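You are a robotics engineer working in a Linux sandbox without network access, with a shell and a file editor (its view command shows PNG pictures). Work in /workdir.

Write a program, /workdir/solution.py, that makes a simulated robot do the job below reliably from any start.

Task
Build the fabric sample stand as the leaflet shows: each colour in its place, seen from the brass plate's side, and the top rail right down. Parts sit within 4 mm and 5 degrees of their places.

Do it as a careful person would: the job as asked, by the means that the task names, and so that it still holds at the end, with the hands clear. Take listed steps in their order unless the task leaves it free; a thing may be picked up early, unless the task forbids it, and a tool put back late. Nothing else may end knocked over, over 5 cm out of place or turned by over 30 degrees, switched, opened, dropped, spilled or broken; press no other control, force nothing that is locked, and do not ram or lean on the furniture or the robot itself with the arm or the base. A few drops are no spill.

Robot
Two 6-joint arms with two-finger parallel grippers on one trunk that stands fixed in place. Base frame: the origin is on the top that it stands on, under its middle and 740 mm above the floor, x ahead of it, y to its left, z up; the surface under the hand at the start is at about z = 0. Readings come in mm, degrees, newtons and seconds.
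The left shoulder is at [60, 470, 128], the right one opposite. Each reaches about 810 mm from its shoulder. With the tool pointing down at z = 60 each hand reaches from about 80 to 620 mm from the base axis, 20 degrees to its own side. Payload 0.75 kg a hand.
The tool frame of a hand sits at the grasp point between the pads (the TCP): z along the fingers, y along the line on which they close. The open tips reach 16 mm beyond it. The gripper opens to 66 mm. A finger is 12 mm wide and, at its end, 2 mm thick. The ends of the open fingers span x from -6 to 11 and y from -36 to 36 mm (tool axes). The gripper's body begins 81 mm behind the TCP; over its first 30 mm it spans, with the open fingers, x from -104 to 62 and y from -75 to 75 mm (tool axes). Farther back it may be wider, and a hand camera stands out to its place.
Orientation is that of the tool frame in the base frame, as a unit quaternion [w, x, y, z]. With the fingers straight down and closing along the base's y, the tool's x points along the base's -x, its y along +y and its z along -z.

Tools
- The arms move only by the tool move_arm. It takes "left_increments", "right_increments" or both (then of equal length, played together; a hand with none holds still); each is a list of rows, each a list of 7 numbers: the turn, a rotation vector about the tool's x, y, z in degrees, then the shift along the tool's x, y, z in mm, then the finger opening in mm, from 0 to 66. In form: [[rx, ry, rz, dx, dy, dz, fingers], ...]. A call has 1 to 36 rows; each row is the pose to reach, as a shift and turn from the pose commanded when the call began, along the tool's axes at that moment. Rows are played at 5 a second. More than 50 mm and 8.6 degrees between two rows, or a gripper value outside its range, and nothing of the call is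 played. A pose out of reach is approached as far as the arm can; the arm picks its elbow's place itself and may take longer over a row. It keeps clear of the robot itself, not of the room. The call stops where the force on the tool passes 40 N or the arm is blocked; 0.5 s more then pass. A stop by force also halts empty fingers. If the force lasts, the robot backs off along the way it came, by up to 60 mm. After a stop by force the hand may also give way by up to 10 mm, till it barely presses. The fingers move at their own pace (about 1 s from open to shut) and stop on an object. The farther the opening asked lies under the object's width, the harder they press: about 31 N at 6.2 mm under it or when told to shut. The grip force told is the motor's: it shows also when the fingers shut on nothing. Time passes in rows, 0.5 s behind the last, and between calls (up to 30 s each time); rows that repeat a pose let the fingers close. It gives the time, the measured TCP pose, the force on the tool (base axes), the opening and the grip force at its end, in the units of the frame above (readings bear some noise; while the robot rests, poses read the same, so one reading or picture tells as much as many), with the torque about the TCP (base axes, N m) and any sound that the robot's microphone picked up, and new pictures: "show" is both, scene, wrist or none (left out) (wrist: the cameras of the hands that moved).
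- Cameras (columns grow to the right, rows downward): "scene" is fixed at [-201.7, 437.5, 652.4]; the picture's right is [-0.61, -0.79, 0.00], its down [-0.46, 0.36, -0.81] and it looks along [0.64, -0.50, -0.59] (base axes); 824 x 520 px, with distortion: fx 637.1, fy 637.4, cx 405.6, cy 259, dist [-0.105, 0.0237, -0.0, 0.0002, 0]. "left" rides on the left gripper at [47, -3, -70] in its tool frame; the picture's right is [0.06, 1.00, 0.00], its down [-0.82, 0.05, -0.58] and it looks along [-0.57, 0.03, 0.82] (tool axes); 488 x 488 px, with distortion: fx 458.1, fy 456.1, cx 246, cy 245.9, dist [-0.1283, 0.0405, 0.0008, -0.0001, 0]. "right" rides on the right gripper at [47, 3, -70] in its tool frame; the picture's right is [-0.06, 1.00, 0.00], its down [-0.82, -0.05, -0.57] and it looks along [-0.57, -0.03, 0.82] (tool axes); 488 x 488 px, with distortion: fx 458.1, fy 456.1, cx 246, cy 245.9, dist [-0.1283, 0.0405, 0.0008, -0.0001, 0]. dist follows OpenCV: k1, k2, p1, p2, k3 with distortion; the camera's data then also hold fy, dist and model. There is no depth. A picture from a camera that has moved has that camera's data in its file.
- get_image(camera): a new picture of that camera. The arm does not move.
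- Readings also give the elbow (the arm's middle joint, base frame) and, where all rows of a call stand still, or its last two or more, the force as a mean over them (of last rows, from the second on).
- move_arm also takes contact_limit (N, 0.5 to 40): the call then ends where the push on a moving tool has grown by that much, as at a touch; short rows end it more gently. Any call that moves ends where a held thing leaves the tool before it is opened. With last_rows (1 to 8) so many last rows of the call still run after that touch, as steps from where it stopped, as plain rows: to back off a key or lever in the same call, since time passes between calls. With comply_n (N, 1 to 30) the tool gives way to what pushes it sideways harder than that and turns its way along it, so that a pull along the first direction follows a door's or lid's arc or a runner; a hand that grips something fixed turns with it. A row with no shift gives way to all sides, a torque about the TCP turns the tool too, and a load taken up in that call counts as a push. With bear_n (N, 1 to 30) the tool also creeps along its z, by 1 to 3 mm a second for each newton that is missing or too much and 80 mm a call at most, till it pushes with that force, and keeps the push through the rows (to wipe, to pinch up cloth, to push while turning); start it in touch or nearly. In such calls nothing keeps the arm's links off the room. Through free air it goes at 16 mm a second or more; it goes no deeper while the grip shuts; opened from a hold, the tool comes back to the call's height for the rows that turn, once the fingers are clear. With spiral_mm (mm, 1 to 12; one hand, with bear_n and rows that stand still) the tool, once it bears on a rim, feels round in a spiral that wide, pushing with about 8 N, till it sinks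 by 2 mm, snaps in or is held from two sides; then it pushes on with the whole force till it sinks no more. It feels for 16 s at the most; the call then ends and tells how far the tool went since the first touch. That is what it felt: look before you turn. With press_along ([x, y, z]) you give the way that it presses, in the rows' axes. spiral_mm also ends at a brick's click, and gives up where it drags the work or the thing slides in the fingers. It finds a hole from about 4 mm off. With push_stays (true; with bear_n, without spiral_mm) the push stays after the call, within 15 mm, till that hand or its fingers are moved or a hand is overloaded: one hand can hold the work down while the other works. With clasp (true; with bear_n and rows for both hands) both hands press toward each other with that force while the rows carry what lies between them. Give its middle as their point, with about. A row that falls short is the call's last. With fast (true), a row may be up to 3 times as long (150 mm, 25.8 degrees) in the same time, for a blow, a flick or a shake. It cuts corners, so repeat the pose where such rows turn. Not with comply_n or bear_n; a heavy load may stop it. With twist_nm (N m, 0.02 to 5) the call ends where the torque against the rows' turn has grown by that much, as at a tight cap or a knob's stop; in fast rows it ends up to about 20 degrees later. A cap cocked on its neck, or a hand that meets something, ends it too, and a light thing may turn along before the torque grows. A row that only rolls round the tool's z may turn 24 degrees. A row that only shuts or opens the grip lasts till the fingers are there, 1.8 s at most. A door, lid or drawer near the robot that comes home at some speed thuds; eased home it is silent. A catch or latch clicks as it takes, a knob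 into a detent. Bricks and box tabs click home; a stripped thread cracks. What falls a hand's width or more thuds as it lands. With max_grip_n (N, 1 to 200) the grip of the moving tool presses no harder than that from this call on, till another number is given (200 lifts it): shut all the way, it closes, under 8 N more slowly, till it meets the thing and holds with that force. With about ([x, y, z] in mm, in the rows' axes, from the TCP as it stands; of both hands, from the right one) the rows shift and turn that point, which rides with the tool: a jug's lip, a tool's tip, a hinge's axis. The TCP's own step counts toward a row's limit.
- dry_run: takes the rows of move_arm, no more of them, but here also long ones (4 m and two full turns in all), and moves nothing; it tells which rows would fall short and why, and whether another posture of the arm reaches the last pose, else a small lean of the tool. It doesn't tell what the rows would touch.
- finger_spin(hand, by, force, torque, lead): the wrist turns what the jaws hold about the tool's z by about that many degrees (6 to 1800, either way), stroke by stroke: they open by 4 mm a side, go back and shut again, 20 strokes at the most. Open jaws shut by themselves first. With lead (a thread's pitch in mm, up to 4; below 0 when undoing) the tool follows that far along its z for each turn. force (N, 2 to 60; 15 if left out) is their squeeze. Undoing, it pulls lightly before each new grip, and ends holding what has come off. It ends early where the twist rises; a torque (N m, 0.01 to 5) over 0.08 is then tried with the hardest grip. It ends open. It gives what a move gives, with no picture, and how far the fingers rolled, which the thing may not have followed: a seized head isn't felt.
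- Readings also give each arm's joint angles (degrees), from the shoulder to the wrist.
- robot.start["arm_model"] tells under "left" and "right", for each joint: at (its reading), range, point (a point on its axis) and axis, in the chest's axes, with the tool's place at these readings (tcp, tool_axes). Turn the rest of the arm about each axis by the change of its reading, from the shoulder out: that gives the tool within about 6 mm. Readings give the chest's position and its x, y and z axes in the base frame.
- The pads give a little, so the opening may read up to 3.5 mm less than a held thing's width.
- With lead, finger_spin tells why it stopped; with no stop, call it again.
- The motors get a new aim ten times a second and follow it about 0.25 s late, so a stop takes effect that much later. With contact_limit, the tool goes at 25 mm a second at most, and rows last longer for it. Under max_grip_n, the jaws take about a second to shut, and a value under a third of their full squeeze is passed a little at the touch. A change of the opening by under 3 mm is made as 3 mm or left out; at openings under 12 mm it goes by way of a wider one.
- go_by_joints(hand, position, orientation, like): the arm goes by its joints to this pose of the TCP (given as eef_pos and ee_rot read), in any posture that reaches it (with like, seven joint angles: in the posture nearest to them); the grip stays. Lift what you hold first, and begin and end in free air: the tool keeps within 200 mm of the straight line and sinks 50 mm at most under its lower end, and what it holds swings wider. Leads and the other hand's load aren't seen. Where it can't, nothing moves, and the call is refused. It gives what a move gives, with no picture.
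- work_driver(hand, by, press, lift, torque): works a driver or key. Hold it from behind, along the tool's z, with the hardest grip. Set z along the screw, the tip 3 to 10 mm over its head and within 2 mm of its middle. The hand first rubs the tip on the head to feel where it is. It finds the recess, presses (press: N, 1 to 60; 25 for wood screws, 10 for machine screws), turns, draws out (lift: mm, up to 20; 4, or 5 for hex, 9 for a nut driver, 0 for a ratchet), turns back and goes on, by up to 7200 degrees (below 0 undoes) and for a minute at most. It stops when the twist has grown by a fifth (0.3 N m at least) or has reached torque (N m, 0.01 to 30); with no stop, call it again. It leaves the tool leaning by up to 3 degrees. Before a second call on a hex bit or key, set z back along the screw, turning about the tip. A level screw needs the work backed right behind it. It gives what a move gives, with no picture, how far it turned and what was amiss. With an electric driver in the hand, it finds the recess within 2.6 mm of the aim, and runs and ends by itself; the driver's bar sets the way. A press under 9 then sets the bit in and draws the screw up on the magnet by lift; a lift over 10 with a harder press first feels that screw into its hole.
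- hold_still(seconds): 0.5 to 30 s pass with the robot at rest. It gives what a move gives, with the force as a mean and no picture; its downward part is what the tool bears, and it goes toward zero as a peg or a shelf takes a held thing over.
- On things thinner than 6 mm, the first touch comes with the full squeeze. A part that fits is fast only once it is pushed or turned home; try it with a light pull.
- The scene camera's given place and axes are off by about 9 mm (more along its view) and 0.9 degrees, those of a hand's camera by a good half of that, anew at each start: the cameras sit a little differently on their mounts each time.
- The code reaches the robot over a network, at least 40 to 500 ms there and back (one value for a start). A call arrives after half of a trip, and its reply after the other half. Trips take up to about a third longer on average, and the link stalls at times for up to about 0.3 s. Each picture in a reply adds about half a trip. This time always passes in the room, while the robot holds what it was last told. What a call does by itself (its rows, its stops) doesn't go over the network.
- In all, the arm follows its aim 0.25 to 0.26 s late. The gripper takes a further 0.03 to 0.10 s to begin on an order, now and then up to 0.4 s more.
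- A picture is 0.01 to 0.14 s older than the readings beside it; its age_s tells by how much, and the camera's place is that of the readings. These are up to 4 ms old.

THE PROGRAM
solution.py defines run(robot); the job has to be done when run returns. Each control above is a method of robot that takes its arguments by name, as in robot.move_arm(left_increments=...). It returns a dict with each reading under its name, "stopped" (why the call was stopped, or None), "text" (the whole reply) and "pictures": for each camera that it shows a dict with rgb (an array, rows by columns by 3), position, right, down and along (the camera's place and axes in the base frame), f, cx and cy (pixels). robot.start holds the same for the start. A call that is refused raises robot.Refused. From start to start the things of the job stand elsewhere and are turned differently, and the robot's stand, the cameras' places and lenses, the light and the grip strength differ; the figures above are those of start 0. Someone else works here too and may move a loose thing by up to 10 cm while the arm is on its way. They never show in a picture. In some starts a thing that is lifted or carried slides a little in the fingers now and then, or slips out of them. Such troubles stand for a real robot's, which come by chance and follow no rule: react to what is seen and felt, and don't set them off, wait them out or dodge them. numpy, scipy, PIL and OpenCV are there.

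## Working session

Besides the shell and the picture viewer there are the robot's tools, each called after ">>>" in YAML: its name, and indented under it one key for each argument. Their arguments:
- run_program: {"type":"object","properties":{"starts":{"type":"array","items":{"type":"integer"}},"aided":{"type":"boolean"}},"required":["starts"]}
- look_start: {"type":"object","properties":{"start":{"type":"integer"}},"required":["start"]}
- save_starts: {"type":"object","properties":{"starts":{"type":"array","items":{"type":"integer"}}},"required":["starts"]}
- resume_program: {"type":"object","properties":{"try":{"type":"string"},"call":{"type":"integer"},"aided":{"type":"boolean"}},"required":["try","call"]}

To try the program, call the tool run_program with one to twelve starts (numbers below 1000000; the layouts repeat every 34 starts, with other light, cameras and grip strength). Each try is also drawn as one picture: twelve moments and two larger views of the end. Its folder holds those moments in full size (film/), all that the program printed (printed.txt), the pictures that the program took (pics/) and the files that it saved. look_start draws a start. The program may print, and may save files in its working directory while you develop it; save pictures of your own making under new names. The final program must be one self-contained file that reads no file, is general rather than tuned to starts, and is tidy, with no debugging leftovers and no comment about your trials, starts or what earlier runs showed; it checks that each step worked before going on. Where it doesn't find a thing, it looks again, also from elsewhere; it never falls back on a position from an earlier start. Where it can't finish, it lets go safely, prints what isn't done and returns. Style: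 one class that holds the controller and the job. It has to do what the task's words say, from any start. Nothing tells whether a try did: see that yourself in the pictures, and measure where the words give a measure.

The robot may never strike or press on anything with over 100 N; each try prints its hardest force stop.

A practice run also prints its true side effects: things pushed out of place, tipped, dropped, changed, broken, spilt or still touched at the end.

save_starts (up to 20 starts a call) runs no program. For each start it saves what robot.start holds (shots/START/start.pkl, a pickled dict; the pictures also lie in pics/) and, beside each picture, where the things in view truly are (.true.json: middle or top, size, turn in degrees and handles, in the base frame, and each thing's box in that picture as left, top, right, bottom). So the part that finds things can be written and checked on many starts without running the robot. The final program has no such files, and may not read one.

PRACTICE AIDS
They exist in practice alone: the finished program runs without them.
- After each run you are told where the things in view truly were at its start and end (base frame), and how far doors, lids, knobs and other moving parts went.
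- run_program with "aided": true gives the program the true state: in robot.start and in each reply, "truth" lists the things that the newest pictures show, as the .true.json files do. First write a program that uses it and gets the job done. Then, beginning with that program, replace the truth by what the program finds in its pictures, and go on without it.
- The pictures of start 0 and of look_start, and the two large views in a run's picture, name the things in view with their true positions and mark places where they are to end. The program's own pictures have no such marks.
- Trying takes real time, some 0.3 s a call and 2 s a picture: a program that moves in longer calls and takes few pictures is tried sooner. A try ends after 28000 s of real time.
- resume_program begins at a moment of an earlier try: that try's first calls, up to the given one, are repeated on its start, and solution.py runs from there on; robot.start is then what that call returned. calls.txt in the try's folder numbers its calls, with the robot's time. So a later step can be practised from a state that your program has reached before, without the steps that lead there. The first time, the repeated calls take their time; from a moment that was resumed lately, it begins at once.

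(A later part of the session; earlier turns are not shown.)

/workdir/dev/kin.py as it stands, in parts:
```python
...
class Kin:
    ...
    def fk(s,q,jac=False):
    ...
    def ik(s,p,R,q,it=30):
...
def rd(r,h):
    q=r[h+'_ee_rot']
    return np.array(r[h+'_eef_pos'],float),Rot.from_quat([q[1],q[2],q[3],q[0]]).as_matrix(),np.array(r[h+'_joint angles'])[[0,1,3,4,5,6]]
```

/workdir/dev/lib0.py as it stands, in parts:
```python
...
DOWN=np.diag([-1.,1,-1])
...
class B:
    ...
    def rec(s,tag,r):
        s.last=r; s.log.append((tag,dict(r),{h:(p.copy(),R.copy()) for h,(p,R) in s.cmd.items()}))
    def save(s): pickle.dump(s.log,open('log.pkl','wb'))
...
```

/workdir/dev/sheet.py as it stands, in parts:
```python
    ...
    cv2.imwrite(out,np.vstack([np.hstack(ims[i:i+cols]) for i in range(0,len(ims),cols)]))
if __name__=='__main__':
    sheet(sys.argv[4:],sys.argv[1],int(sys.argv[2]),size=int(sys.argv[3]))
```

>>> run_program:
  starts: [0,3]

```text
start 0: the program ran to its end; ended at 248 s after 189 calls; force stops 0; side effects: none; picture: runs/005_start0/film.png
truly, at the start (base frame, mm): grooved post middle [587.0, 253.0, 81.0], turned -115.0 degrees; grooved post middle [567.0, 210.0, 81.0], turned -115.0 degrees; grooved post middle [547.0, 166.0, 81.0], turned -115.0 degrees; grooved post middle [527.0, 123.0, 81.0], turned -115.0 degrees; grooved post middle [507.0, 79.0, 81.0], turned -115.0 degrees; fabric tile middle [305.0, -394.0, 34.0], turned -111.0 degrees; fabric tile middle [375.0, 188.0, 34.0], turned -105.0 degrees; fabric tile middle [283.0, 213.0, 34.0], turned -105.0 degrees; fabric tile middle [394.0, -428.0, 34.0], turned -111.0 degrees; fabric tile middle [422.0, 176.0, 34.0], turned -105.0 degrees; fabric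 tile middle [350.0, -411.0, 34.0], turned -111.0 degrees; fabric tile middle [260.0, -378.0, 34.0], turned -111.0 degrees; fabric tile middle [329.0, 201.0, 34.0], turned -105.0 degrees; top rail middle [468.0, -137.0, 10.0], turned 85.0 degrees; sample stand base middle [335.0, -100.0, 17.0], turned -90.0 degrees; tile holder middle [352.0, 195.0, 10.0], turned -105.0 degrees
truly, at the end (base frame, mm): grooved post middle [587.0, 253.0, 81.0], turned -115.0 degrees; grooved post middle [567.0, 210.0, 81.0], turned -115.0 degrees; grooved post middle [547.0, 166.0, 81.0], turned -115.0 degrees; grooved post middle [527.0, 123.0, 81.0], turned -115.0 degrees; grooved post middle [507.0, 79.0, 81.0], turned -115.0 degrees; fabric tile middle [305.0, -394.0, 34.0], turned -111.0 degrees; fabric tile middle [375.0, 188.0, 34.0], turned -105.0 degrees; fabric tile middle [283.0, 213.0, 34.0], turned -105.0 degrees; fabric tile middle [394.0, -428.0, 34.0], turned -111.0 degrees; fabric tile middle [422.0, 176.0, 34.0], turned -105.0 degrees; fabric tile middle [350.0, -411.0, 34.0], turned -111.0 degrees; fabric tile middle [260.0, -378.0, 34.0], turned -111.0 degrees; fabric tile middle [329.0, 201.0, 34.0], turned -105.0 degrees; top rail middle [468.0, -137.0, 10.0], turned 85.0 degrees; tile holder middle [327.0, -403.0, 10.0], turned -111.0 degrees; tile holder middle [352.0, 195.0, 10.0], turned -105.0 degrees
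, 9.9, -5.1] g 66.0 None
step left t 184.3 cmd [325.1  46.1 254.6] err [  4.   -2.1 -10.8] [ 1.4  0.2 -0. ] F [13.9, -11.9, 3.2] g 66.0 None
step left t 186.6 cmd [349.9  49.1 235. ] err [-3.5  0.9  0.9] [ 0.1 -0.  -0.1] F [-10.7, 10.0, -4.7] g 66.0 None
step left t 187.7 cmd [329.2  48.2 272.1] err [  3.9   0.1 -17. ] [1.9 0.5 0.3] F [-0.1, -0.7, -7.8] g 66.0 None
step left t 193.3 cmd [345.5  57.3 259.4] err [-0.5 -3.3 -4.2] [ 0.7  0.  -0.4] F [8.3, -6.5, 3.1] g 66.0 None
step left t 194.3 cmd [327.9  41.6 249. ] err [1.3 1.5 4.2] [-0.2 -0.6  0.3] F [-2.6, 4.3, 0.9] g 66.0 None
step left t 196.4 cmd [333.   50.8 264.1] err [  0.1  -1.9 -12.8] [ 1.2  0.6 -0.2] F [-0.1, -1.1, -6.7] g 66.0 None
step left t 197.6 cmd [343.9  59.8 236.9] err [-1.2 -1.1  6.9] [-0.4 -1.1 -0.3] F [0.4, -1.5, 5.0] g 66.0 None
step left t 200.0 cmd [306.9  53.3 269.2] err [ 4.4 -1.4 -9.8] [ 1.3 -0.   0.3] F [12.3, -10.9, 3.6] g 66.0 None
step left t 203.5 cmd [420.2 111.4 245.2] err [-4.2 -0.3  1.4] [ 0.   0.2 -0.3] F [-11.6, 7.1, -4.6] g 66.0 None
step left t 210.5 cmd [333.5  34.4 277.9] err [  2.4  -0.  -15.7] [ 1.8  0.6 -0.1] F [0.0, 1.5, -7.3] g 66.0 None
step left t 212.5 cmd [326.2  56.1 268.9] err [  1.4  -4.3 -10. ] [0.7 0.9 0.4] F [9.1, -10.8, 0.6] g 66.0 None
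step left t 214.4 cmd [337.4  60.4 277.6] err [ 0.9 -3.7 -9.7] [ 1.3  0.  -0.5] F [12.2, -11.4, 4.0] g 66.0 None
step left t 216.4 cmd [314.7  59.3 271.7] err [ 5.3 -2.5 -8.3] [0.6 0.4 0.3] F [10.9, -11.8, 3.7] g 66.0 None
step left t 218.7 cmd [331.4  63.  246.8] err [ 1.  -0.5  2.5] [-0.2 -0.5 -0. ] F [5.2, -4.2, 5.6] g 66.0 None
step left t 220.9 cmd [312.1  33.  241. ] err [ 0.9  3.7 -0.5] [ 0.6 -0.6  0.3] F [-9.7, 10.9, -6.0] g 66.0 None
step left t 227.0 cmd [304.    4.9 279.9] err [ 0.1  2.9 -1.1] [ 0.9 -0.7  0. ] F [-8.8, 12.2, -4.1] g 66.0 None
step left t 229.4 cmd [295.1  30.  257.5] err [ 2.6 -4.7 -9.7] [ 1.  -0.1  0.1] F [10.1, -13.5, 2.1] g 66.0 None
step left t 232.7 cmd [372.9  71.7 179.2] err [-1.3 -1.8  6.8] [-0.4 -0.4 -0.3] F [1.3, -1.9, 6.1] g 66.0 None
step left t 235.9 cmd [327.   44.6 286.4] err [  3.1  -0.8 -16. ] [1.7 0.5 0.2] F [1.4, -0.6, -7.2] g 66.0 None
step left t 238.4 cmd [324.8  32.7 230.9] err [0.6 2.4 1.4] [ 0.  -0.5  0.2] F [-10.1, 11.2, -5.4] g 66.0 None
step left t 240.6 cmd [355.5  39.3 237.9] err [-3.1  0.  -5.2] [ 0.9  0.5 -0.3] F [-5.7, 5.4, -4.3] g 66.0 None
step left t 246.6 cmd [367.1  59.6 284.4] err [  2.1  -3.3 -13.2] [ 1.4  0.4 -0.5] F [9.3, -10.3, 2.0] g 66.0 None

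start 3: the program ran to its end; ended at 281 s after 189 calls; force stops 0; side effects: none; picture: runs/005_start3/film.png
truly, at the start (base frame, mm): grooved post middle [477.0, 391.0, 81.0], turned -96.0 degrees; grooved post middle [472.0, 344.0, 81.0], turned -96.0 degrees; grooved post middle [468.0, 296.0, 81.0], turned -96.0 degrees; grooved post middle [463.0, 248.0, 81.0], turned -96.0 degrees; grooved post middle [458.0, 200.0, 81.0], turned -96.0 degrees; fabric tile middle [259.0, -265.0, 34.0], turned -123.0 degrees; fabric tile middle [284.0, 239.0, 34.0], turned -95.0 degrees; fabric tile middle [188.0, 248.0, 34.0], turned -95.0 degrees; fabric tile middle [340.0, -317.0, 34.0], turned -123.0 degrees; fabric tile middle [332.0, 235.0, 34.0], turned -95.0 degrees; fabric tile middle [299.0, -291.0, 34.0], turned -123.0 degrees; fabric tile middle [219.0, -239.0, 34.0], turned -123.0 degrees; fabric tile middle [236.0, 243.0, 34.0], turned -95.0 degrees; top rail middle [424.0, -185.0, 10.0], turned -93.0 degrees; tile holder middle [279.0, -278.0, 10.0], turned -123.0 degrees; post holder middle [468.0, 296.0, 14.0], turned -96.0 degrees
truly, at the end (base frame, mm): grooved post middle [477.0, 391.0, 81.0], turned -96.0 degrees; grooved post middle [472.0, 344.0, 81.0], turned -96.0 degrees; grooved post middle [468.0, 296.0, 81.0], turned -96.0 degrees; grooved post middle [463.0, 248.0, 81.0], turned -96.0 degrees; grooved post middle [458.0, 200.0, 81.0], turned -96.0 degrees; fabric tile middle [259.0, -265.0, 34.0], turned -123.0 degrees; fabric tile middle [284.0, 239.0, 34.0], turned -95.0 degrees; fabric tile middle [188.0, 248.0, 34.0], turned -95.0 degrees; fabric tile middle [340.0, -317.0, 34.0], turned -123.0 degrees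; fabric tile middle [332.0, 235.0, 34.0], turned -95.0 degrees; fabric tile middle [299.0, -291.0, 34.0], turned -123.0 degrees; fabric tile middle [219.0, -239.0, 34.0], turned -123.0 degrees; fabric tile middle [236.0, 243.0, 34.0], turned -95.0 degrees; top rail middle [424.0, -185.0, 10.0], turned -93.0 degrees; tile holder middle [279.0, -278.0, 10.0], turned -123.0 degrees; sample stand base middle [285.0, 0.0, 17.0], turned -90.0 degrees
66.0 None
step left t 209.7 cmd [325.1  46.1 254.6] err [  3.9  -1.8 -13.5] [ 1.7  0.6 -0.2] F [12.1, -10.4, 2.4] g 66.0 None
step left t 212.3 cmd [349.9  49.1 235. ] err [-3.4  1.3 -2.2] [ 0.5  0.2 -0.4] F [-9.6, 9.9, -3.9] g 66.0 None
step left t 213.7 cmd [329.2  48.2 272.1] err [  3.4  -0.7 -18.3] [1.9 0.9 0.2] F [2.0, -2.5, -6.4] g 66.0 None
step left t 219.7 cmd [345.5  57.3 259.4] err [-0.3 -2.8 -6.8] [ 0.6  0.4 -0.5] F [7.1, -6.5, 3.0] g 66.0 None
step left t 221.1 cmd [327.9  41.6 249. ] err [-0.5  0.7  0. ] [ 0.1 -0.2  0.1] F [-5.0, 6.1, -0.6] g 66.0 None
step left t 223.4 cmd [333.   50.8 264.1] err [ -0.3  -2.3 -16.5] [ 1.5  0.8 -0.3] F [-0.5, -0.7, -6.7] g 66.0 None
step left t 224.8 cmd [343.9  59.8 236.8] err [-1.2 -0.   2.5] [ 0.3 -0.7 -0.2] F [-2.8, 3.0, 0.7] g 66.0 None
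step left t 227.7 cmd [306.9  53.3 269.2] err [  4.8  -2.3 -12.2] [ 1.5 -0.  -0.2] F [11.0, -11.1, 2.1] g 66.0 None
step left t 231.5 cmd [420.2 111.4 245.2] err [-4.9 -0.2 -0.4] [ 0.4  0.2 -0.7] F [-10.8, 6.8, -4.1] g 66.0 None
step left t 238.9 cmd [333.5  34.4 277.9] err [  1.1   0.6 -17. ] [ 2.1  0.7 -0.1] F [2.0, 0.4, -5.4] g 66.0 None
step left t 241.3 cmd [326.2  56.1 268.9] err [  1.9  -3.6 -15.1] [1.5 1.2 0.1] F [4.3, -6.0, -3.9] g 66.0 None
step left t 243.6 cmd [337.4  60.4 277.6] err [  2.5  -2.1 -13.4] [ 1.6  0.5 -0.5] F [12.8, -11.0, 3.7] g 66.0 None
step left t 246.0 cmd [314.7  59.3 271.7] err [  5.7  -2.9 -10.8] [0.9 0.8 0.4] F [11.9, -11.2, 2.6] g 66.0 None
step left t 248.6 cmd [331.4  63.  246.8] err [ 0.6 -0.4 -0.9] [ 0.4 -0.1 -0.3] F [4.1, -2.6, 3.2] g 66.0 None
step left t 251.2 cmd [312.1  33.  241. ] err [ 0.2  3.2 -2.9] [ 0.7 -0.3  0.2] F [-9.0, 11.2, -4.8] g 66.0 None
step left t 257.9 cmd [304.    4.8 279.9] err [-0.7  2.9 -3.4] [ 0.9 -0.4 -0.1] F [-8.9, 10.3, -5.3] g 66.0 None
step left t 260.4 cmd [295.1  30.  257.5] err [  2.4  -4.1 -12.6] [ 1.3  0.1 -0.1] F [9.7, -13.2, 2.3] g 66.0 None
step left t 264.0 cmd [372.9  71.7 179.2] err [-1.7 -0.9  5.8] [-0.1 -0.5 -0.1] F [1.1, -2.1, 5.5] g 66.0 None
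step left t 267.6 cmd [327.   44.6 286.4] err [  3.7  -0.8 -17.9] [1.9 0.9 0.1] F [0.3, -0.3, -7.3] g 66.0 None
step left t 270.4 cmd [324.8  32.7 230.9] err [-0.5  2.6 -1.1] [ 0.2 -0.4  0.1] F [-11.0, 11.1, -5.1] g 66.0 None
step left t 272.9 cmd [355.5  39.3 237.9] err [-2.7  0.7 -6.3] [ 1.   0.7 -0.1] F [-5.3, 6.4, -3.5] g 66.0 None
step left t 279.7 cmd [367.1  59.6 284.4] err [  3.1  -3.1 -13.9] [ 1.3  0.9 -0.3] F [12.1, -9.1, 2.3] g 66.0 None
```

```bash
cd /workdir; ls runs
```

```text
002_start1
004_start0
005_start0
005_start3
```

```bash
cd /workdir; head -c 1200 runs/005_start0/printed.txt; python3 -c "import matplotlib; print(matplotlib.__version__)"; cat > dev/plot.py <<'E'
import numpy as np, cv2
def plot(series,out,w=1500,h=200,marks=None):
    ims=[]
    for name,ys in series:
        im=np.full((h,w,3),255,np.uint8); lo=min(np.nanmin(y) for y in ys); hi=max(np.nanmax(y) for y in ys)+1e-9
        f=lambda v:int(h-10-(v-lo)/(hi-lo)*(h-20))
        if lo<0<hi: cv2.line(im,(0,f(0)),(w,f(0)),(200,200,200))
        for y,c in zip(ys,[(255,0,0),(0,0,255),(0,150,0),(0,0,0),(200,0,200),(0,150,200)]):
            pts=[(int(40+i*(w-50)/max(1,len(y)-1)),f(v)) for i,v in enumerate(y) if np.isfinite(v)]
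            cv2.polylines(im,[np.array(pts)],False,c,1,cv2.LINE_AA)
            for p in pts: cv2.circle(im,p,2,c,-1)
        cv2.putText(im,f'{name} [{lo:.2f},{hi:.2f}]',(3,14),0,0.5,(0,0,0)); im[-1]=0; ims.append(im)
    cv2.imwrite(out,np.vstack(ims))
E
python3 - <<'E'
import sys; sys.path.insert(0,'dev')
from kin import *; from plot import plot
import pickle
L=pickle.load(open('runs/005_start0/log.pkl','rb'))
K={h:Kin(L[0][1]['arm_model'][h]) for h in('left','right')}
h='right'; Q=[];C=[]
for tag,r,c in L[1:94]:
    p,R,q=rd(r,h); qc,e=K[h].ik(*c[h],q); Q.append(q);C.append(qc)
Q=np.array(Q);C=np.array(C)
plot([(f'j{j} q-qc, dcmd sign',[Q[:,j]-C[:,j],np.clip(np.r_[0,np.diff(C[:,j])],-1,1)]) for j in range(6)],'dev/a.png')
E
```

```text
go right t 1.8 cmd [ 330. -150.  200.] err [ 0.   1.2 -7.7] [-0.8  0.7  0. ] F [14.2, 16.7, 5.4] g 66.0 None
every row is in reach
[4.98288830e+01 1.16460777e+01 8.02895584e+01 3.48119819e-02
 8.80997800e+01 4.97863007e+01] 8.634624461564828e-05
step right t 2.6 cmd [ 329.4 -149.2  196.9] err [ 1.   0.9 -5.7] [-0.2  0.5 -0.2] F [11.8, 16.6, 6.4] g 66.0 None
step right t 8.1 cmd [ 328.9 -148.4  193.7] err [ 0.9 -0.3 -3.6] [ 0.   0.4 -0.5] F [10.9, 13.0, 5.5] g 66.0 None
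step right t 8.8 cmd [ 328.2 -147.6  190.6] err [ 0.3 -0.1 -0.6] [ 0.3  0.2 -0.4] F [8.8, 10.1, 5.3] g 66.0 None
step right t 10.7 cmd [ 327.6 -146.9  187.5] err [ 0.5 -0.7  2.4] [ 0.4  0.  -0.2] F [3.0, 1.2, 1.7] g 66.0 None
step right t 11.5 cmd [ 327.  -146.1  184.4] err [-0.1 -0.3  3.9] [ 0.6 -0.3 -0.4] F [5.9, 6.6, 7.2] g 66.0 None
step right t 13.3 cmd [ 326.3 -145.4  181.2] err [ 0.1 -0.5  6.6] [ 0.7 -0.5 -0.2] F [4.1, 3.4, 6.8] g 66.0 None
step right t 14.2 cmd [ 325.7 -144.7  178.1] err [ 0.3 -0.8  7.4] [ 1.1 -0.5 -0.6] F [1.3, 0.6, 5.5] g 66.0 None
step right t 19.6 cmd [ 325. -144.  175.] err [ 0.7 -0.5  8.4] [ 1.2 -0.6 -0.3] F [2.9, 2.8, 7.1] g 66.0 None
step right t 20.4 cmd [ 324.3 -143.3  171.9] err [ Traceback (most recent call last):
  File "<string>", line 1, in <module>
    import matplotlib; print(matplotlib.__version__)
    ^^^^^^^^^^^^^^^^^
ModuleNotFoundError: No module named 'matplotlib'
```

View /workdir/dev/a.png

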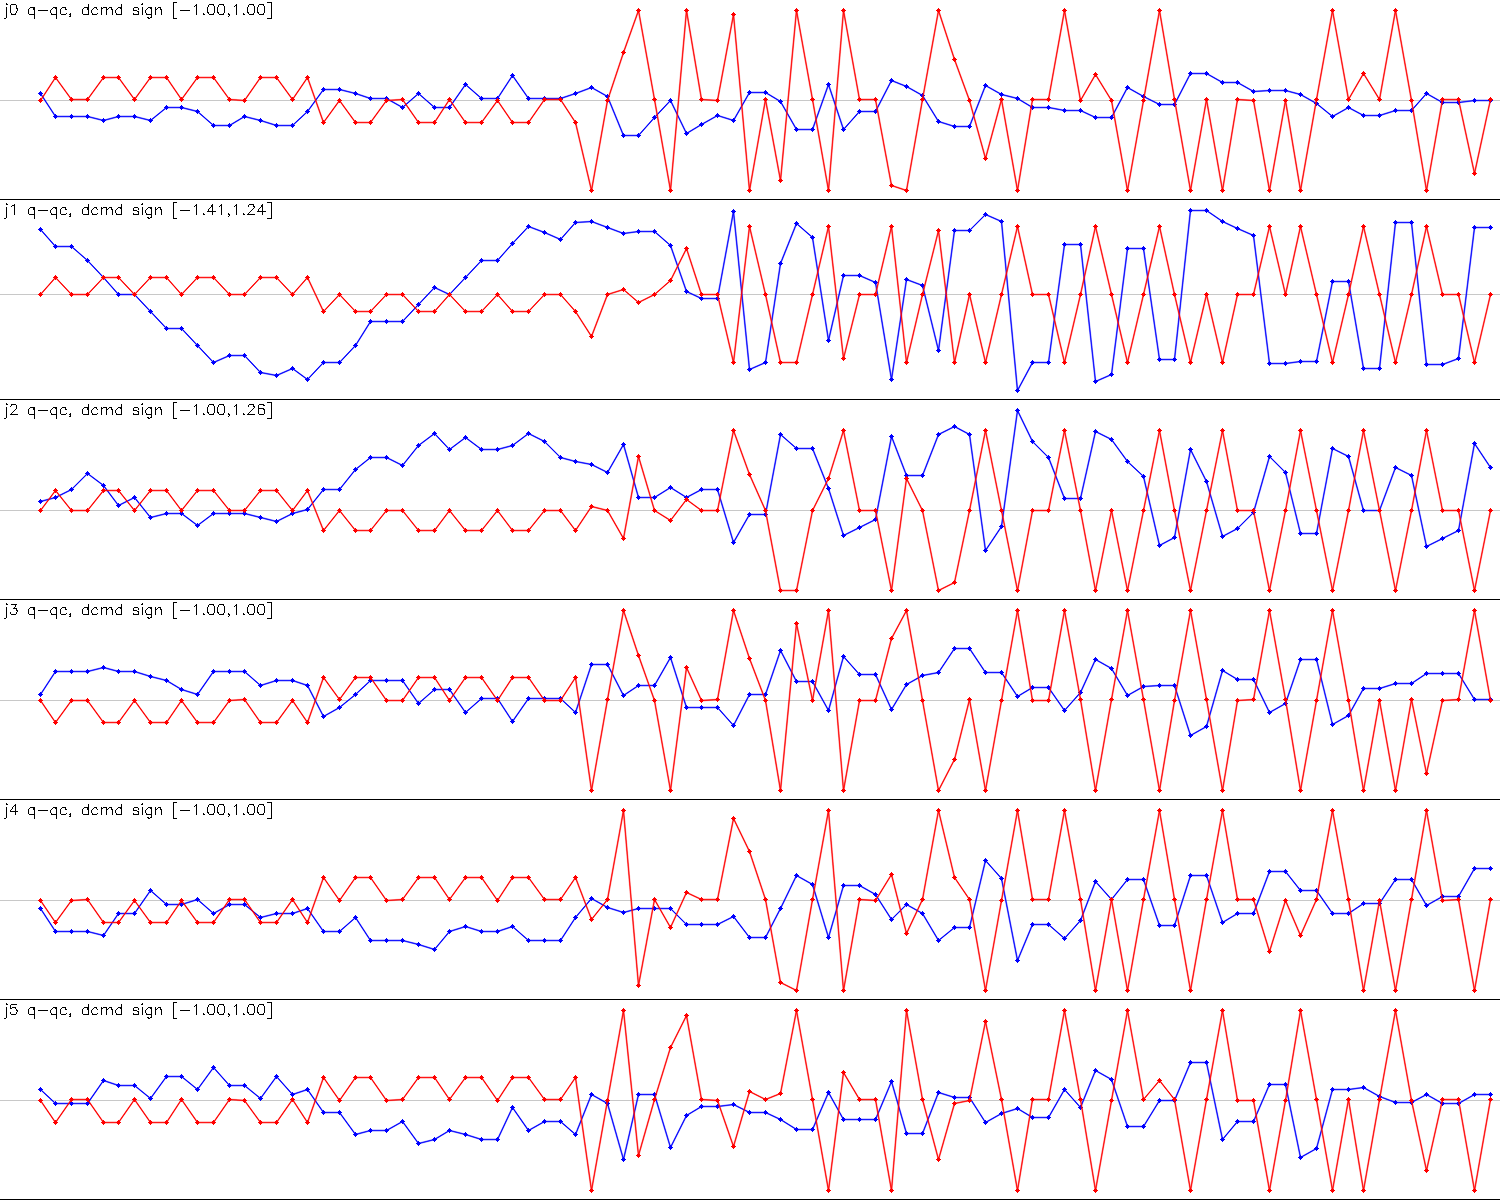

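```bash
cd /workdir; cat > dev/bases.py <<'E'
import pickle, numpy as np, cv2, json
def proj(p,X):
    R=np.array([p['right'],p['down'],p['along']]); 
    K=np.array([[p['f'],0,p['cx']],[0,p['fy'],p['cy']],[0,0,1]])
    Xc=(X-p['position'])@R.T
    return cv2.projectPoints(Xc,np.zeros(3),np.zeros(3),K,p['dist'])[0].reshape(-1,2)
out={}
for s in range(34):
    d=pickle.load(open(f'shots/{s}/start.pkl','rb'))
    p=d['pictures']['scene']
    xs,ys=np.meshgrid(np.arange(450,150,-2.),np.arange(300,-350,-2.),indexing='ij')
    X=np.stack([xs.ravel(),ys.ravel(),0*xs.ravel()+34],1)
    uv=proj(p,X).astype(np.float32).reshape(xs.shape+(2,))
    im=cv2.remap(p['rgb'],uv[...,0],uv[...,1],cv2.INTER_LINEAR).astype(np.float32)
    g=np.log(im[...,0]+5)
    T=np.zeros((20,160),np.float32)
    for k in range(-2,3): T[5:16,int(80+k*33.5-5):int(80+k*33.5+6)]=-1
    T-=T.mean()
    m=cv2.matchTemplate(g,T,cv2.TM_CCOEFF_NORMED); i,j=np.unravel_index(m.argmax(),m.shape)
    out[s]=(xs[i+10,0],ys[0,j+80]); print(s,out[s][0],out[s][1],round(float(m.max()),2),end=' | ')
E
python3 dev/bases.py
```

```text
0 328.0 -88.0 0.89 | 1 332.0 -96.0 0.88 | 2 304.0 -58.0 0.87 | 3 286.0 4.0 0.84 | 4 334.0 -106.0 0.43 | 5 336.0 -66.0 0.84 | 6 332.0 -50.0 0.86 | 7 346.0 -46.0 0.85 | 8 326.0 -30.0 0.86 | 9 334.0 -58.0 0.87 | 10 334.0 -94.0 0.86 | 11 354.0 -66.0 0.4 | 12 342.0 -30.0 0.75 | 13 334.0 -4.0 0.28 | 14 336.0 -52.0 0.87 | 15 334.0 -52.0 0.89 | 16 266.0 -2.0 0.83 | 17 330.0 -38.0 0.89 | 18 338.0 -56.0 0.85 | 19 340.0 -40.0 0.87 | 20 316.0 -44.0 0.85 | 21 346.0 -4.0 0.7 | 22 336.0 -54.0 0.28 | 23 330.0 -42.0 0.87 | 24 274.0 -6.0 0.84 | 25 342.0 -42.0 0.85 | 26 280.0 14.0 0.85 | 27 316.0 -46.0 0.83 | 28 332.0 -42.0 0.89 | 29 300.0 -6.0 0.84 | 30 346.0 -52.0 0.85 | 31 336.0 -70.0 0.81 | 32 306.0 -14.0 0.83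 | 33 330.0 -48.0 0.86 | 
```

```bash
cd /workdir; cat > dev/calib_run.py <<'E'
def body_points(K,q):
    p,R,J,A,P=K.fk(q,True)
    loc=np.array([[0,0,16],[0,40,16],[0,-40,16],[-104,0,-81],[-104,0,-130],[62,0,-81],[0,75,-81],[0,-75,-81],[40,75,-100],[40,-75,-100],[-40,75,-100],[-40,-75,-100]],float)
    pts=[p+loc@R.T]+[P[2]+(P[4]-P[2])*t-[0,0,45] for t in (0,.5,1)]
    return np.vstack(pts)
def free(K,q):
    X=body_points(K,q)
    if X[:,2].min()<100: return False
    if ((X[:,0]>400)&(X[:,2]<200)).any(): return False
    if (X[:,0]>500).any(): return False
    if (np.hypot(X[:,0],X[:,1])<110).any(): return False
    return True
def jmove(b,K,h,q1,tag,**kw):
    q0=b.q[h]; n=2
    while True:
        P=[K.fk(q0+(q1-q0)*t) for t in np.linspace(0,1,n+1)]
        if all(np.linalg.norm(a[0]-c[0])<45 and Rot.from_matrix(a[1].T@c[1]).magnitude()<np.radians(8) for a,c in zip(P,P[1:])) and np.abs(q1-q0).max()/n<10: break
        n+=1
    P=P[1:]+[P[-1]]*2
    while P:
        c=P[:36]; P=P[36:]; p0,R0=b.cmd[h]
        rows=[[float(x) for x in (*Rot.from_matrix(R0.T@R).as_rotvec(degrees=True),*(R0.T@(p-p0)),b.grip[h])] for p,R in c]
        r=b.r.move_arm(**{h+'_increments':rows},**(kw if not P else {})); b.cmd[h]=c[-1]
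    b.q[h]=q1; b.rec(tag,r)
    d=rd(r,h)[2]-q1
    if np.abs(d).max()>2.5 or r['stopped'] or 'reach' in r['text']: print(tag,h,q1.round(),d.round(1),r['stopped'],[l for l in r['text'].split('\n') if 'reach' in l])
def run(robot):
    b=B(robot); rng=np.random.default_rng(1)
    K={h:Kin(robot.start['arm_model'][h]) for h in('left','right')}
    b.q={h:rd(robot.start,h)[2] for h in K}
    base=np.array([335,-100,34.]) if robot.start['right_eef_pos'][1]>-100 else np.array([285,0,34.])
    try:
        park={h:K[h].ik(np.array([300,s*470,320.]),DOWN,b.q[h])[0] for h,s in(('left',1),('right',-1))}
        for h in K: jmove(b,K[h],h,park[h],'park')
        for h in K:
            cam=robot.start['pictures'][h]; p,R,_=rd(robot.start,h)
            Rc=R.T@np.array([cam['right'],cam['down'],cam['along']]).T; pc=R.T@(cam['position']-p)
            n=0
            while n<30:
                q=np.clip(b.q[h]+rng.normal(0,[25,25,25,40,35,60]),K[h].rng[:,0]+8,K[h].rng[:,1]-8)
                if q[2]<25 or abs(q[4])<20 or abs(q[3])>100 or q[4]<0: continue
                p,R=K[h].fk(q); c=p+R@pc; d=base+[0,30 if h=='left' else -10,0]-c; D=np.linalg.norm(d); u=(R@Rc).T@d/D
                if not(200<D<380) or abs(u[0])>0.15 or not(-0.3<u[1]<0.05) or u[2]<0 or d[2]/D>-0.55: continue
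                if not all(free(K[h],b.q[h]+(q-b.q[h])*t) for t in np.linspace(0.1,1,12)): continue
                jmove(b,K[h],h,q,'cal_'+h,show='wrist'); n+=1
            up=K[h].ik(K[h].fk(b.q[h])[0]+[0,0,60],K[h].fk(b.q[h])[1],b.q[h])[0]
            if h=='left': jmove(b,K[h],h,park[h],'park')
    finally:
        b.save()
E
cat dev/kin.py dev/lib0.py dev/calib_run.py > solution.py
cat > dev/fake.py <<'E'
import pickle,sys,time
sys.path.insert(0,'.')
import solution
s=pickle.load(open('shots/0/start.pkl','rb'))
class R:
    start=s
    def move_arm(self,**k): return s
import builtins
solution.print=lambda *a:None
solution.B.save=lambda s:None
t=time.time(); solution.run(R()); print(time.time()-t)
E
timeout 500 python3 dev/fake.py
```

```text
3.6449692249298096
```

>>> run_program:
  starts: [0,3]
  aided: true

```text
start 0: the program ran to its end; ended at 160 s after 63 calls; force stops 0; side effects: none; picture: runs/006_start0/film.png
truly, at the start (base frame, mm): grooved post middle [587.0, 253.0, 81.0], turned -115.0 degrees; grooved post middle [567.0, 210.0, 81.0], turned -115.0 degrees; grooved post middle [547.0, 166.0, 81.0], turned -115.0 degrees; grooved post middle [527.0, 123.0, 81.0], turned -115.0 degrees; grooved post middle [507.0, 79.0, 81.0], turned -115.0 degrees; fabric tile middle [305.0, -394.0, 34.0], turned -111.0 degrees; fabric tile middle [375.0, 188.0, 34.0], turned -105.0 degrees; fabric tile middle [283.0, 213.0, 34.0], turned -105.0 degrees; fabric tile middle [394.0, -428.0, 34.0], turned -111.0 degrees; fabric tile middle [422.0, 176.0, 34.0], turned -105.0 degrees; fabric tile middle [350.0, -411.0, 34.0], turned -111.0 degrees; fabric tile middle [260.0, -378.0, 34.0], turned -111.0 degrees; fabric tile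 middle [329.0, 201.0, 34.0], turned -105.0 degrees; top rail middle [468.0, -137.0, 10.0], turned 85.0 degrees; sample stand base middle [335.0, -100.0, 17.0], turned -90.0 degrees; tile holder middle [352.0, 195.0, 10.0], turned -105.0 degrees
truly, at the end (base frame, mm): grooved post middle [587.0, 253.0, 81.0], turned -115.0 degrees; grooved post middle [567.0, 210.0, 81.0], turned -115.0 degrees; grooved post middle [547.0, 166.0, 81.0], turned -115.0 degrees; grooved post middle [527.0, 123.0, 81.0], turned -115.0 degrees; grooved post middle [507.0, 79.0, 81.0], turned -115.0 degrees; fabric tile middle [305.0, -394.0, 34.0], turned -111.0 degrees; fabric tile middle [375.0, 188.0, 34.0], turned -105.0 degrees; fabric tile middle [283.0, 213.0, 34.0], turned -105.0 degrees; fabric tile middle [394.0, -428.0, 34.0], turned -111.0 degrees; fabric tile middle [422.0, 176.0, 34.0], turned -105.0 degrees; fabric tile middle [350.0, -411.0, 34.0], turned -111.0 degrees; fabric tile middle [260.0, -378.0, 34.0], turned -111.0 degrees; fabric tile middle [329.0, 201.0, 34.0], turned -105.0 degrees; top rail middle [468.0, -137.0, 10.0], turned 85.0 degrees; sample stand base middle [335.0, -100.0, 17.0], turned -90.0 degrees; model vase middle [313.0, 472.0, 19.0], turned -90.0 degrees
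cal_right right [  34.  -27.  141.   28.   23. -167.] [-0.6  0.1 -0.   2.5  0.4 -2.7] None []

start 3: the program ran to its end; ended at 156 s after 63 calls; force stops 0; side effects: none; picture: runs/006_start3/film.png
truly, at the start (base frame, mm): grooved post middle [477.0, 391.0, 81.0], turned -96.0 degrees; grooved post middle [472.0, 344.0, 81.0], turned -96.0 degrees; grooved post middle [468.0, 296.0, 81.0], turned -96.0 degrees; grooved post middle [463.0, 248.0, 81.0], turned -96.0 degrees; grooved post middle [458.0, 200.0, 81.0], turned -96.0 degrees; fabric tile middle [259.0, -265.0, 34.0], turned -123.0 degrees; fabric tile middle [284.0, 239.0, 34.0], turned -95.0 degrees; fabric tile middle [188.0, 248.0, 34.0], turned -95.0 degrees; fabric tile middle [340.0, -317.0, 34.0], turned -123.0 degrees; fabric tile middle [332.0, 235.0, 34.0], turned -95.0 degrees; fabric tile middle [299.0, -291.0, 34.0], turned -123.0 degrees; fabric tile middle [219.0, -239.0, 34.0], turned -123.0 degrees; fabric tile middle [236.0, 243.0, 34.0], turned -95.0 degrees; top rail middle [424.0, -185.0, 10.0], turned -93.0 degrees; tile holder middle [279.0, -278.0, 10.0], turned -123.0 degrees; post holder middle [468.0, 296.0, 14.0], turned -96.0 degrees
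truly, at the end (base frame, mm): grooved post middle [472.0, 344.0, 81.0], turned -96.0 degrees; grooved post middle [468.0, 296.0, 81.0], turned -96.0 degrees; grooved post middle [463.0, 248.0, 81.0], turned -96.0 degrees; grooved post middle [458.0, 200.0, 81.0], turned -96.0 degrees; fabric tile middle [259.0, -265.0, 34.0], turned -123.0 degrees; fabric tile middle [284.0, 239.0, 34.0], turned -95.0 degrees; fabric tile middle [188.0, 248.0, 34.0], turned -95.0 degrees; fabric tile middle [340.0, -317.0, 34.0], turned -123.0 degrees; fabric tile middle [332.0, 235.0, 34.0], turned -95.0 degrees; fabric tile middle [299.0, -291.0, 34.0], turned -123.0 degrees; fabric tile middle [219.0, -239.0, 34.0], turned -123.0 degrees; fabric tile middle [236.0, 243.0, 34.0], turned -95.0 degrees; top rail middle [424.0, -185.0, 10.0], turned -93.0 degrees; sample stand base middle [285.0, 0.0, 17.0], turned -90.0 degrees; model vase middle [263.0, 572.0, 19.0], turned -90.0 degrees; model drawer middle [340.0, 563.0, 10.0], turned -90.0 degrees
cal_right right [ 65.  44.  30.  -5. 118. -46.] [ 0.1  3.4 -1.4 -0.7  0.8  0.1] None []
```

```bash
cd /workdir; ls runs; cat > dev/logsheet.py <<'E'
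import pickle,sys,cv2,numpy as np
def grid(ims,out,cols,size):
    ims=[cv2.resize(i,(size,size),interpolation=cv2.INTER_AREA if size<i.shape[0] else cv2.INTER_CUBIC) for i in ims]
    while len(ims)%cols: ims.append(ims[0]*0)
    cv2.imwrite(out,np.vstack([np.hstack(ims[i:i+cols]) for i in range(0,len(ims),cols)]))
if __name__=='__main__':
    L=pickle.load(open(sys.argv[1],'rb')); ims=[]
    for i,(tag,r,c) in enumerate(L[1:]):
        for k,p in r.get('pictures',{}).items():
            im=p['rgb'][:,:,::-1].copy(); cv2.putText(im,f'{i+1} {tag}',(5,30),0,1,(0,0,255),2); ims.append(im)
    grid(ims,'dev/a.png',int(sys.argv[2]),int(sys.argv[3]))
E
python3 dev/logsheet.py runs/006_start0/log.pkl 10 150
```

```text
002_start1
004_start0
005_start0
005_start3
006_start0
006_start3
```

View /workdir/dev/a.png

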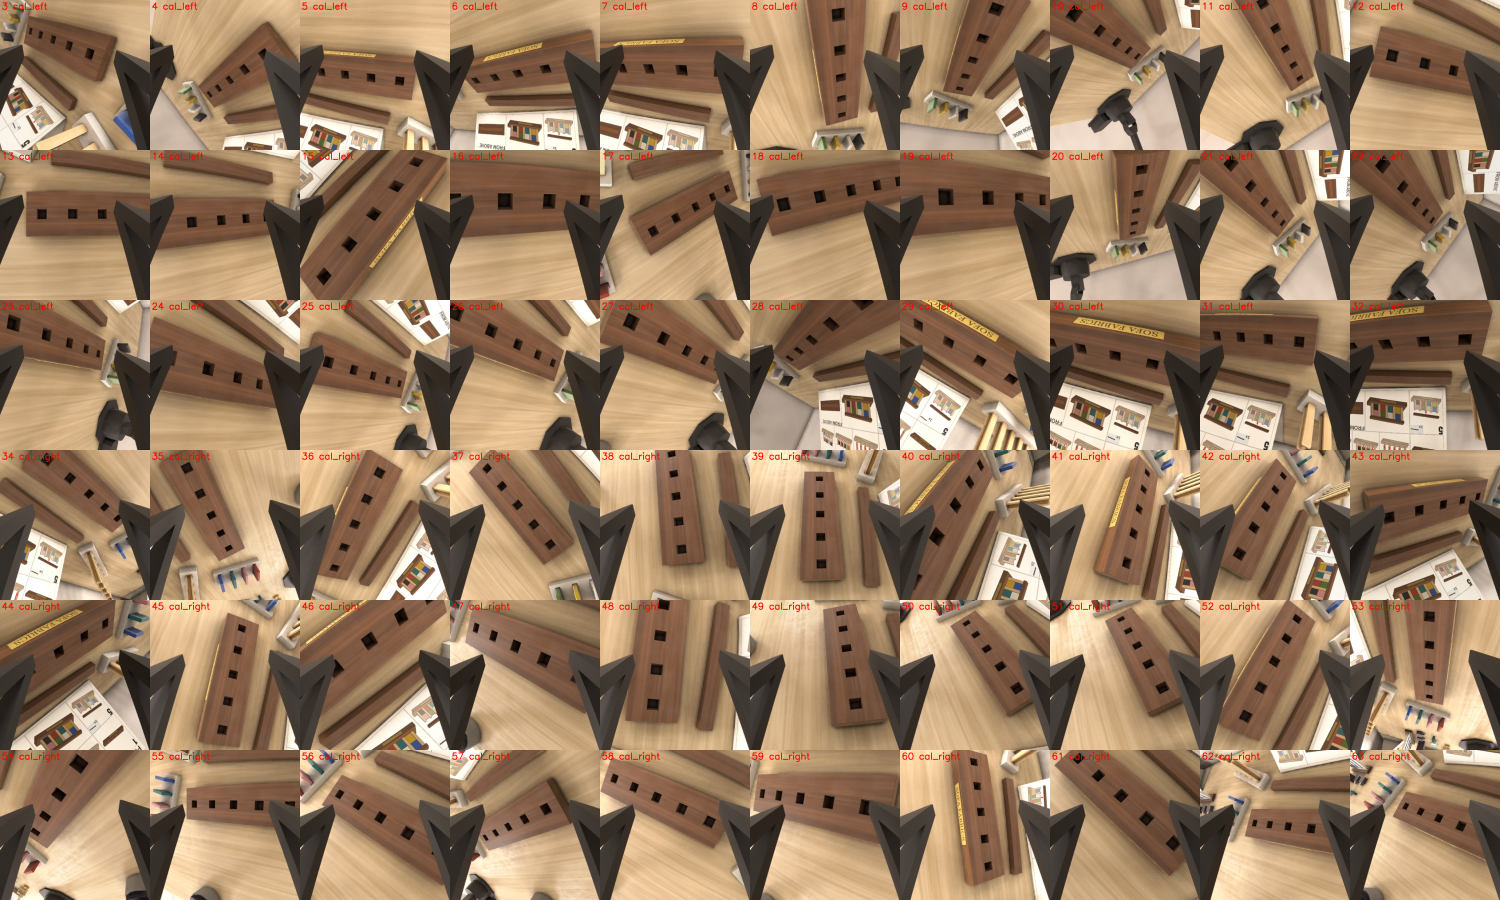

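```bash
cd /workdir; cat > dev/vis0.py <<'E'
import numpy as np, cv2
from scipy.spatial.transform import Rotation as Rot
def T(p=(0,0,0),R=np.eye(3)):
    M=np.eye(4); M[:3,:3]=R; M[:3,3]=p; return M
def ex(v): return T(v[:3],Rot.from_rotvec(v[3:6],degrees=True).as_matrix())
def lg(M): return np.r_[M[:3,3],Rot.from_matrix(M[:3,:3]).as_rotvec(degrees=True)]
def ap(M,X): return X@M[:3,:3].T+M[:3,3]
inv=np.linalg.inv
class View:
    def __init__(s,p):
        s.p=p; s.rgb=p['rgb']; s.h,s.w=s.rgb.shape[:2]
        s.T=T(p['position'],Rot.from_matrix(np.array([p['right'],p['down'],p['along']]).T).as_matrix())
        s.im=cv2.GaussianBlur(s.rgb.astype(np.float32),(0,0),0.6)
        s.mask=np.ones((s.h,s.w),bool)
    def proj(s,X):
        p=s.p; k1,k2,p1,p2,_=p['dist']; z=np.maximum(X[...,2],1); x=X[...,0]/z; y=X[...,1]/z; r=np.minimum(x*x+y*y,1.5); g=1+k1*r+k2*r*r
        return np.stack([p['f']*(x*g+2*p1*x*y+p2*(r+2*x*x))+p['cx'],p['fy']*(y*g+p1*(r+2*y*y)+2*p2*x*y)+p['cy']],-1)
    def inside(s,u,m=3):
        ok=(u[:,0]>m)&(u[:,1]>m)&(u[:,0]<s.w-1-m)&(u[:,1]<s.h-1-m)
        i=np.clip(u.round().astype(int),0,[s.w-1,s.h-1]); return ok&s.mask[i[:,1],i[:,0]]
    def profile(s,u,n,R,step=0.5):
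        o=np.arange(-R-1,R+1+1e-6,step); t=n[:,::-1]*[1,-1]; P=0
        for a in(-2,-1,0,1,2):
            g=(u[:,None]+a*t[:,None]+o[None,:,None]*n[:,None]).astype(np.float32)
            P=P+cv2.remap(s.im,g[...,0],g[...,1],cv2.INTER_LINEAR,borderMode=cv2.BORDER_REPLICATE)/5
        k=int(1/step); D=(P[:,2*k:]-P[:,:-2*k])/2; M=(P[:,2*k:]+P[:,:-2*k]).mean(-1)/2
        return o[k:-k],D,M
E
cat > dev/calib_fit.py <<'E'
import sys; sys.path.insert(0,'dev')
from vis0 import *; from logsheet import grid
import pickle
def base_edges(g,eye):
    # g: pitch, hole x, hole y, length, width ; frame: x depth, y along
    E=[]
    def rect(cx,cy,a,b,z,pol,w):
        c=np.array([[cx+a,cy+b,z],[cx-a,cy+b,z],[cx-a,cy-b,z],[cx+a,cy-b,z]]); nn=np.array([[0,1,0],[-1,0,0],[0,-1,0],[1,0,0]])
        for i in range(4): E.append((c[i],c[(i+1)%4],nn[i],pol,w))
    for k in range(-2,3): rect(0,k*g[0],g[1]/2,g[2]/2,34,1,0)
    rect(0,0,g[4]/2,g[3]/2,34,1,1); rect(0,0,g[4]/2,g[3]/2,0,1,2)
    X=[];D=[];N=[]
    for a,b,n,pol,w in E:
        front=(eye-a)@n>0
        if w==1 and front: continue
        if w==2: continue
        m=4 if w==0 else int(np.linalg.norm(b-a)/8) if 0 else (4 if w==0 else (36 if abs(n[0]) else 12))
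        for t in (np.arange(m)+1)/(m+1): X.append(a+(b-a)*t); D.append((b-a)/np.linalg.norm(b-a)); N.append(n)
    return np.array(X),np.array(D),np.array(N,float)
def normals(v,M,X,D,N):
    u=v.proj(ap(M,X)); t=v.proj(ap(M,X+0.1*D))-u; t/=np.linalg.norm(t,axis=1)[:,None]; n=t[:,::-1]*[1,-1]
    n*=np.sign(((v.proj(ap(M,X+0.1*N))-u)*n).sum(1))[:,None]; return u,n
def fit(v,B,g):
    M=inv(v.T)@B; eye=inv(M)[:3,3]; X,D,N=base_edges(g,eye)
    L=np.log(cv2.GaussianBlur(v.im[...,0],(0,0),2.5)+15); gx=cv2.Sobel(L,-1,1,0)/8; gy=cv2.Sobel(L,-1,0,1)/8
    G=[np.pad(np.tanh(np.maximum(0,gx*np.cos(a)+gy*np.sin(a))/0.05)*v.mask,400) for a in np.arange(16)*np.pi/8]
    best=(-1,)
    for roll in(-6,-4,-2,0,2,4,6):
      for dz in(-14,0,14):
        M1=ex(np.array([0,0,dz,0,0,roll]))@M; u,n=normals(v,M1,X,D,N); S=0
        for (a,b),k in zip(u.round().astype(int),(np.arctan2(n[:,1],n[:,0])/(np.pi/8)).round().astype(int)%16):
            if -200<a<700 and -200<b<700: S=S+G[k][b+400-70:b+400+71:2,a+400-70:a+400+71:2]
        i,j=np.unravel_index(S.argmax(),S.shape)
        if S.max()>best[0]: best=(S.max(),M1,2*j-70,2*i-70)
    M=ex(np.array([0,0,0,-np.degrees(best[3]/470),np.degrees(best[2]/470),0]))@best[1]
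    for R in(12,8,5,3,2,2):
        X,D,N=base_edges(g,eye); u,n=normals(v,M,X,D,N); ok=v.inside(u)
        o,Dv,Mn=v.profile(u,n,R); S=Dv.mean(-1); k=np.clip((S/(Mn+15)*np.exp(-o**2/(2*R*R))).argmax(1),1,len(o)-2); i=np.arange(len(k))
        for _ in range(2): k=np.clip(k+np.stack([S[i,k-1],S[i,k],S[i,k+1]]).argmax(0)-1,1,len(o)-2)
        a,b,c=S[i,k-1],S[i,k],S[i,k+1]; d=o[k]+0.5*np.clip(0.5*(a-c)/np.minimum(a-2*b+c,-1e-6),-1,1); ok&=b>2.5
        tgt=u+d[:,None]*n
        for it in range(5):
            f=lambda x:((v.proj(ap(ex(x)@M,X))-tgt)*n).sum(1)
            r=f(np.zeros(6)); J=np.stack([(f(e*1e-2)-r)/1e-2 for e in np.eye(6)],1); w=ok/(1+(r/(R/4))**2)**2
            H=J.T@(w[:,None]*J)+np.diag([.001]*3+[.01]*3); M=ex(-np.linalg.solve(H,J.T@(w*r)))@M
    good=ok&(abs(r)<1)
    return M,eye,tgt,n,good,r
if __name__=='__main__':
  g=np.array([66.5,21.5,20.5,340,100.])
  for run,pos in(('006_start0',[335,-100,0]),('006_start3',[285,0,0])):
    L=pickle.load(open(f'runs/{run}/log.pkl','rb')); out=[]; ims=[]
    for h in('left','right'):
        P=[(r,c) for tag,r,c in L if tag=='cal_'+h]
        mx=np.percentile([r['pictures'][h]['rgb'][...,0].astype(float)-r['pictures'][h]['rgb'][...,2] for r,c in P],80,axis=0)
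        mask=cv2.erode((cv2.GaussianBlur(mx,(0,0),2)>25).astype(np.uint8),np.ones((9,9)))>0
        for r,c in P:
            v=View(r['pictures'][h]); v.mask=mask; B=T(pos)
            M,eye,tgt,n,good,res=fit(v,B,g); Tc=B@inv(M)
            out.append(dict(h=h,r={k:x for k,x in r.items() if k!='pictures'},c=c[h],p={k:x for k,x in v.p.items() if k!='rgb'},T0=v.T,Tc=Tc,B=B,eye=eye,tgt=tgt,n=n,good=good))
            im=v.rgb[:,:,::-1].copy()
            for u,k in zip(tgt,good): cv2.circle(im,tuple(int(x) for x in u),2,(0,255,0) if k else (0,0,255),-1)
            ims.append(im)
            if run=='006_start0' and len(out)%3==0: print(h,good.sum(),res[good].std().round(2),(Tc[:3,3]-v.T[:3,3]).round(1),lg(Tc@inv(v.T))[3:].round(1),lg(inv(v.T)@Tc)[3:].round(1))
    pickle.dump((out,L[0][1]['arm_model']),open(f'dev/cal_{run}.pkl','wb')); grid(ims,f'dev/{run}.png',10,160)
E
python3 dev/calib_fit.py
```

```text
left 76 0.36 [ -3.5 -10.3  10.2] [0.9 2.5 5. ] [ 1.4  3.4 -4.3]
left 98 0.24 [-3.5 -0.5 -3.8] [-2.3  1.   3.6] [-1.3  1.8 -3.8]
left 104 0.33 [-6.8 -1.3 -6.3] [-2.5  1.4  3. ] [-1.4  2.2 -3.3]
left 82 0.43 [ 60.4   5.6 -13.1] [-3.4 15.8  3.5] [-12.6   5.1  -9.5]
left 90 0.24 [15.   0.4 -4.5] [-2.5  6.6  3.1] [-2.8  5.7 -4.3]
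left 107 0.28 [-2.4 -2.  -4.4] [-2.7  2.   3.7] [-1.4  2.8 -3.8]
left 97 0.26 [-3.4  2.5 -4.3] [-2.7  2.5  3.2] [ 0.7  2.9 -3.8]
left 87 0.28 [-4.8  2.3 -5.6] [-2.7  2.1  3.2] [-0.1  2.7 -3.8]
left 86 0.34 [ 0.2  4.1 -2.3] [-2.   2.2  3.8] [ 1.1  2.7 -3.9]
left 62 0.22 [-0.5  3.1 -1.6] [-2.3  1.7  3.6] [ 1.1  1.7 -4.1]
right 117 0.38 [-15.8   4.9  -3.6] [-1.7 -4.1  3.1] [-2.2  4.2 -2.6]
right 117 0.36 [51.   7.5 -1.1] [-2.5  7.6  3.1] [-3.2 -7.9  0.9]
right 113 0.31 [-14.4   1.4  -6.1] [-2.3 -4.3  3.2] [-0.9  1.3 -5.6]
right 113 0.34 [-14.4   3.4  -3.8] [-2.  -4.8  3.1] [-1.7  3.5 -4.6]
right 82 0.43 [40.   6.  -0.1] [-1.8  7.7  3.8] [-0.9 -8.1 -3.3]
right 116 0.38 [23.3  5.2 17.7] [-3.6  3.5  3.3] [-5.6 -2.3 -0.2]
right 89 0.36 [21.1  0.4 15.8] [-2.9  2.2  4. ] [ 0.3  5.3 -0.8]
right 112 0.31 [15.4  4.1  2.7] [-2.9  1.6  3.4] [-1.2  4.6 -0.8]
right 110 0.33 [-16.2  13.3   5.3] [-2.7 -4.4  2.2] [-0.4  4.3 -3.6]
right 92 0.32 [-19.1   3.7  -4.1] [-2.5 -6.6  2.5] [ 2.4  3.3 -6.3]
```

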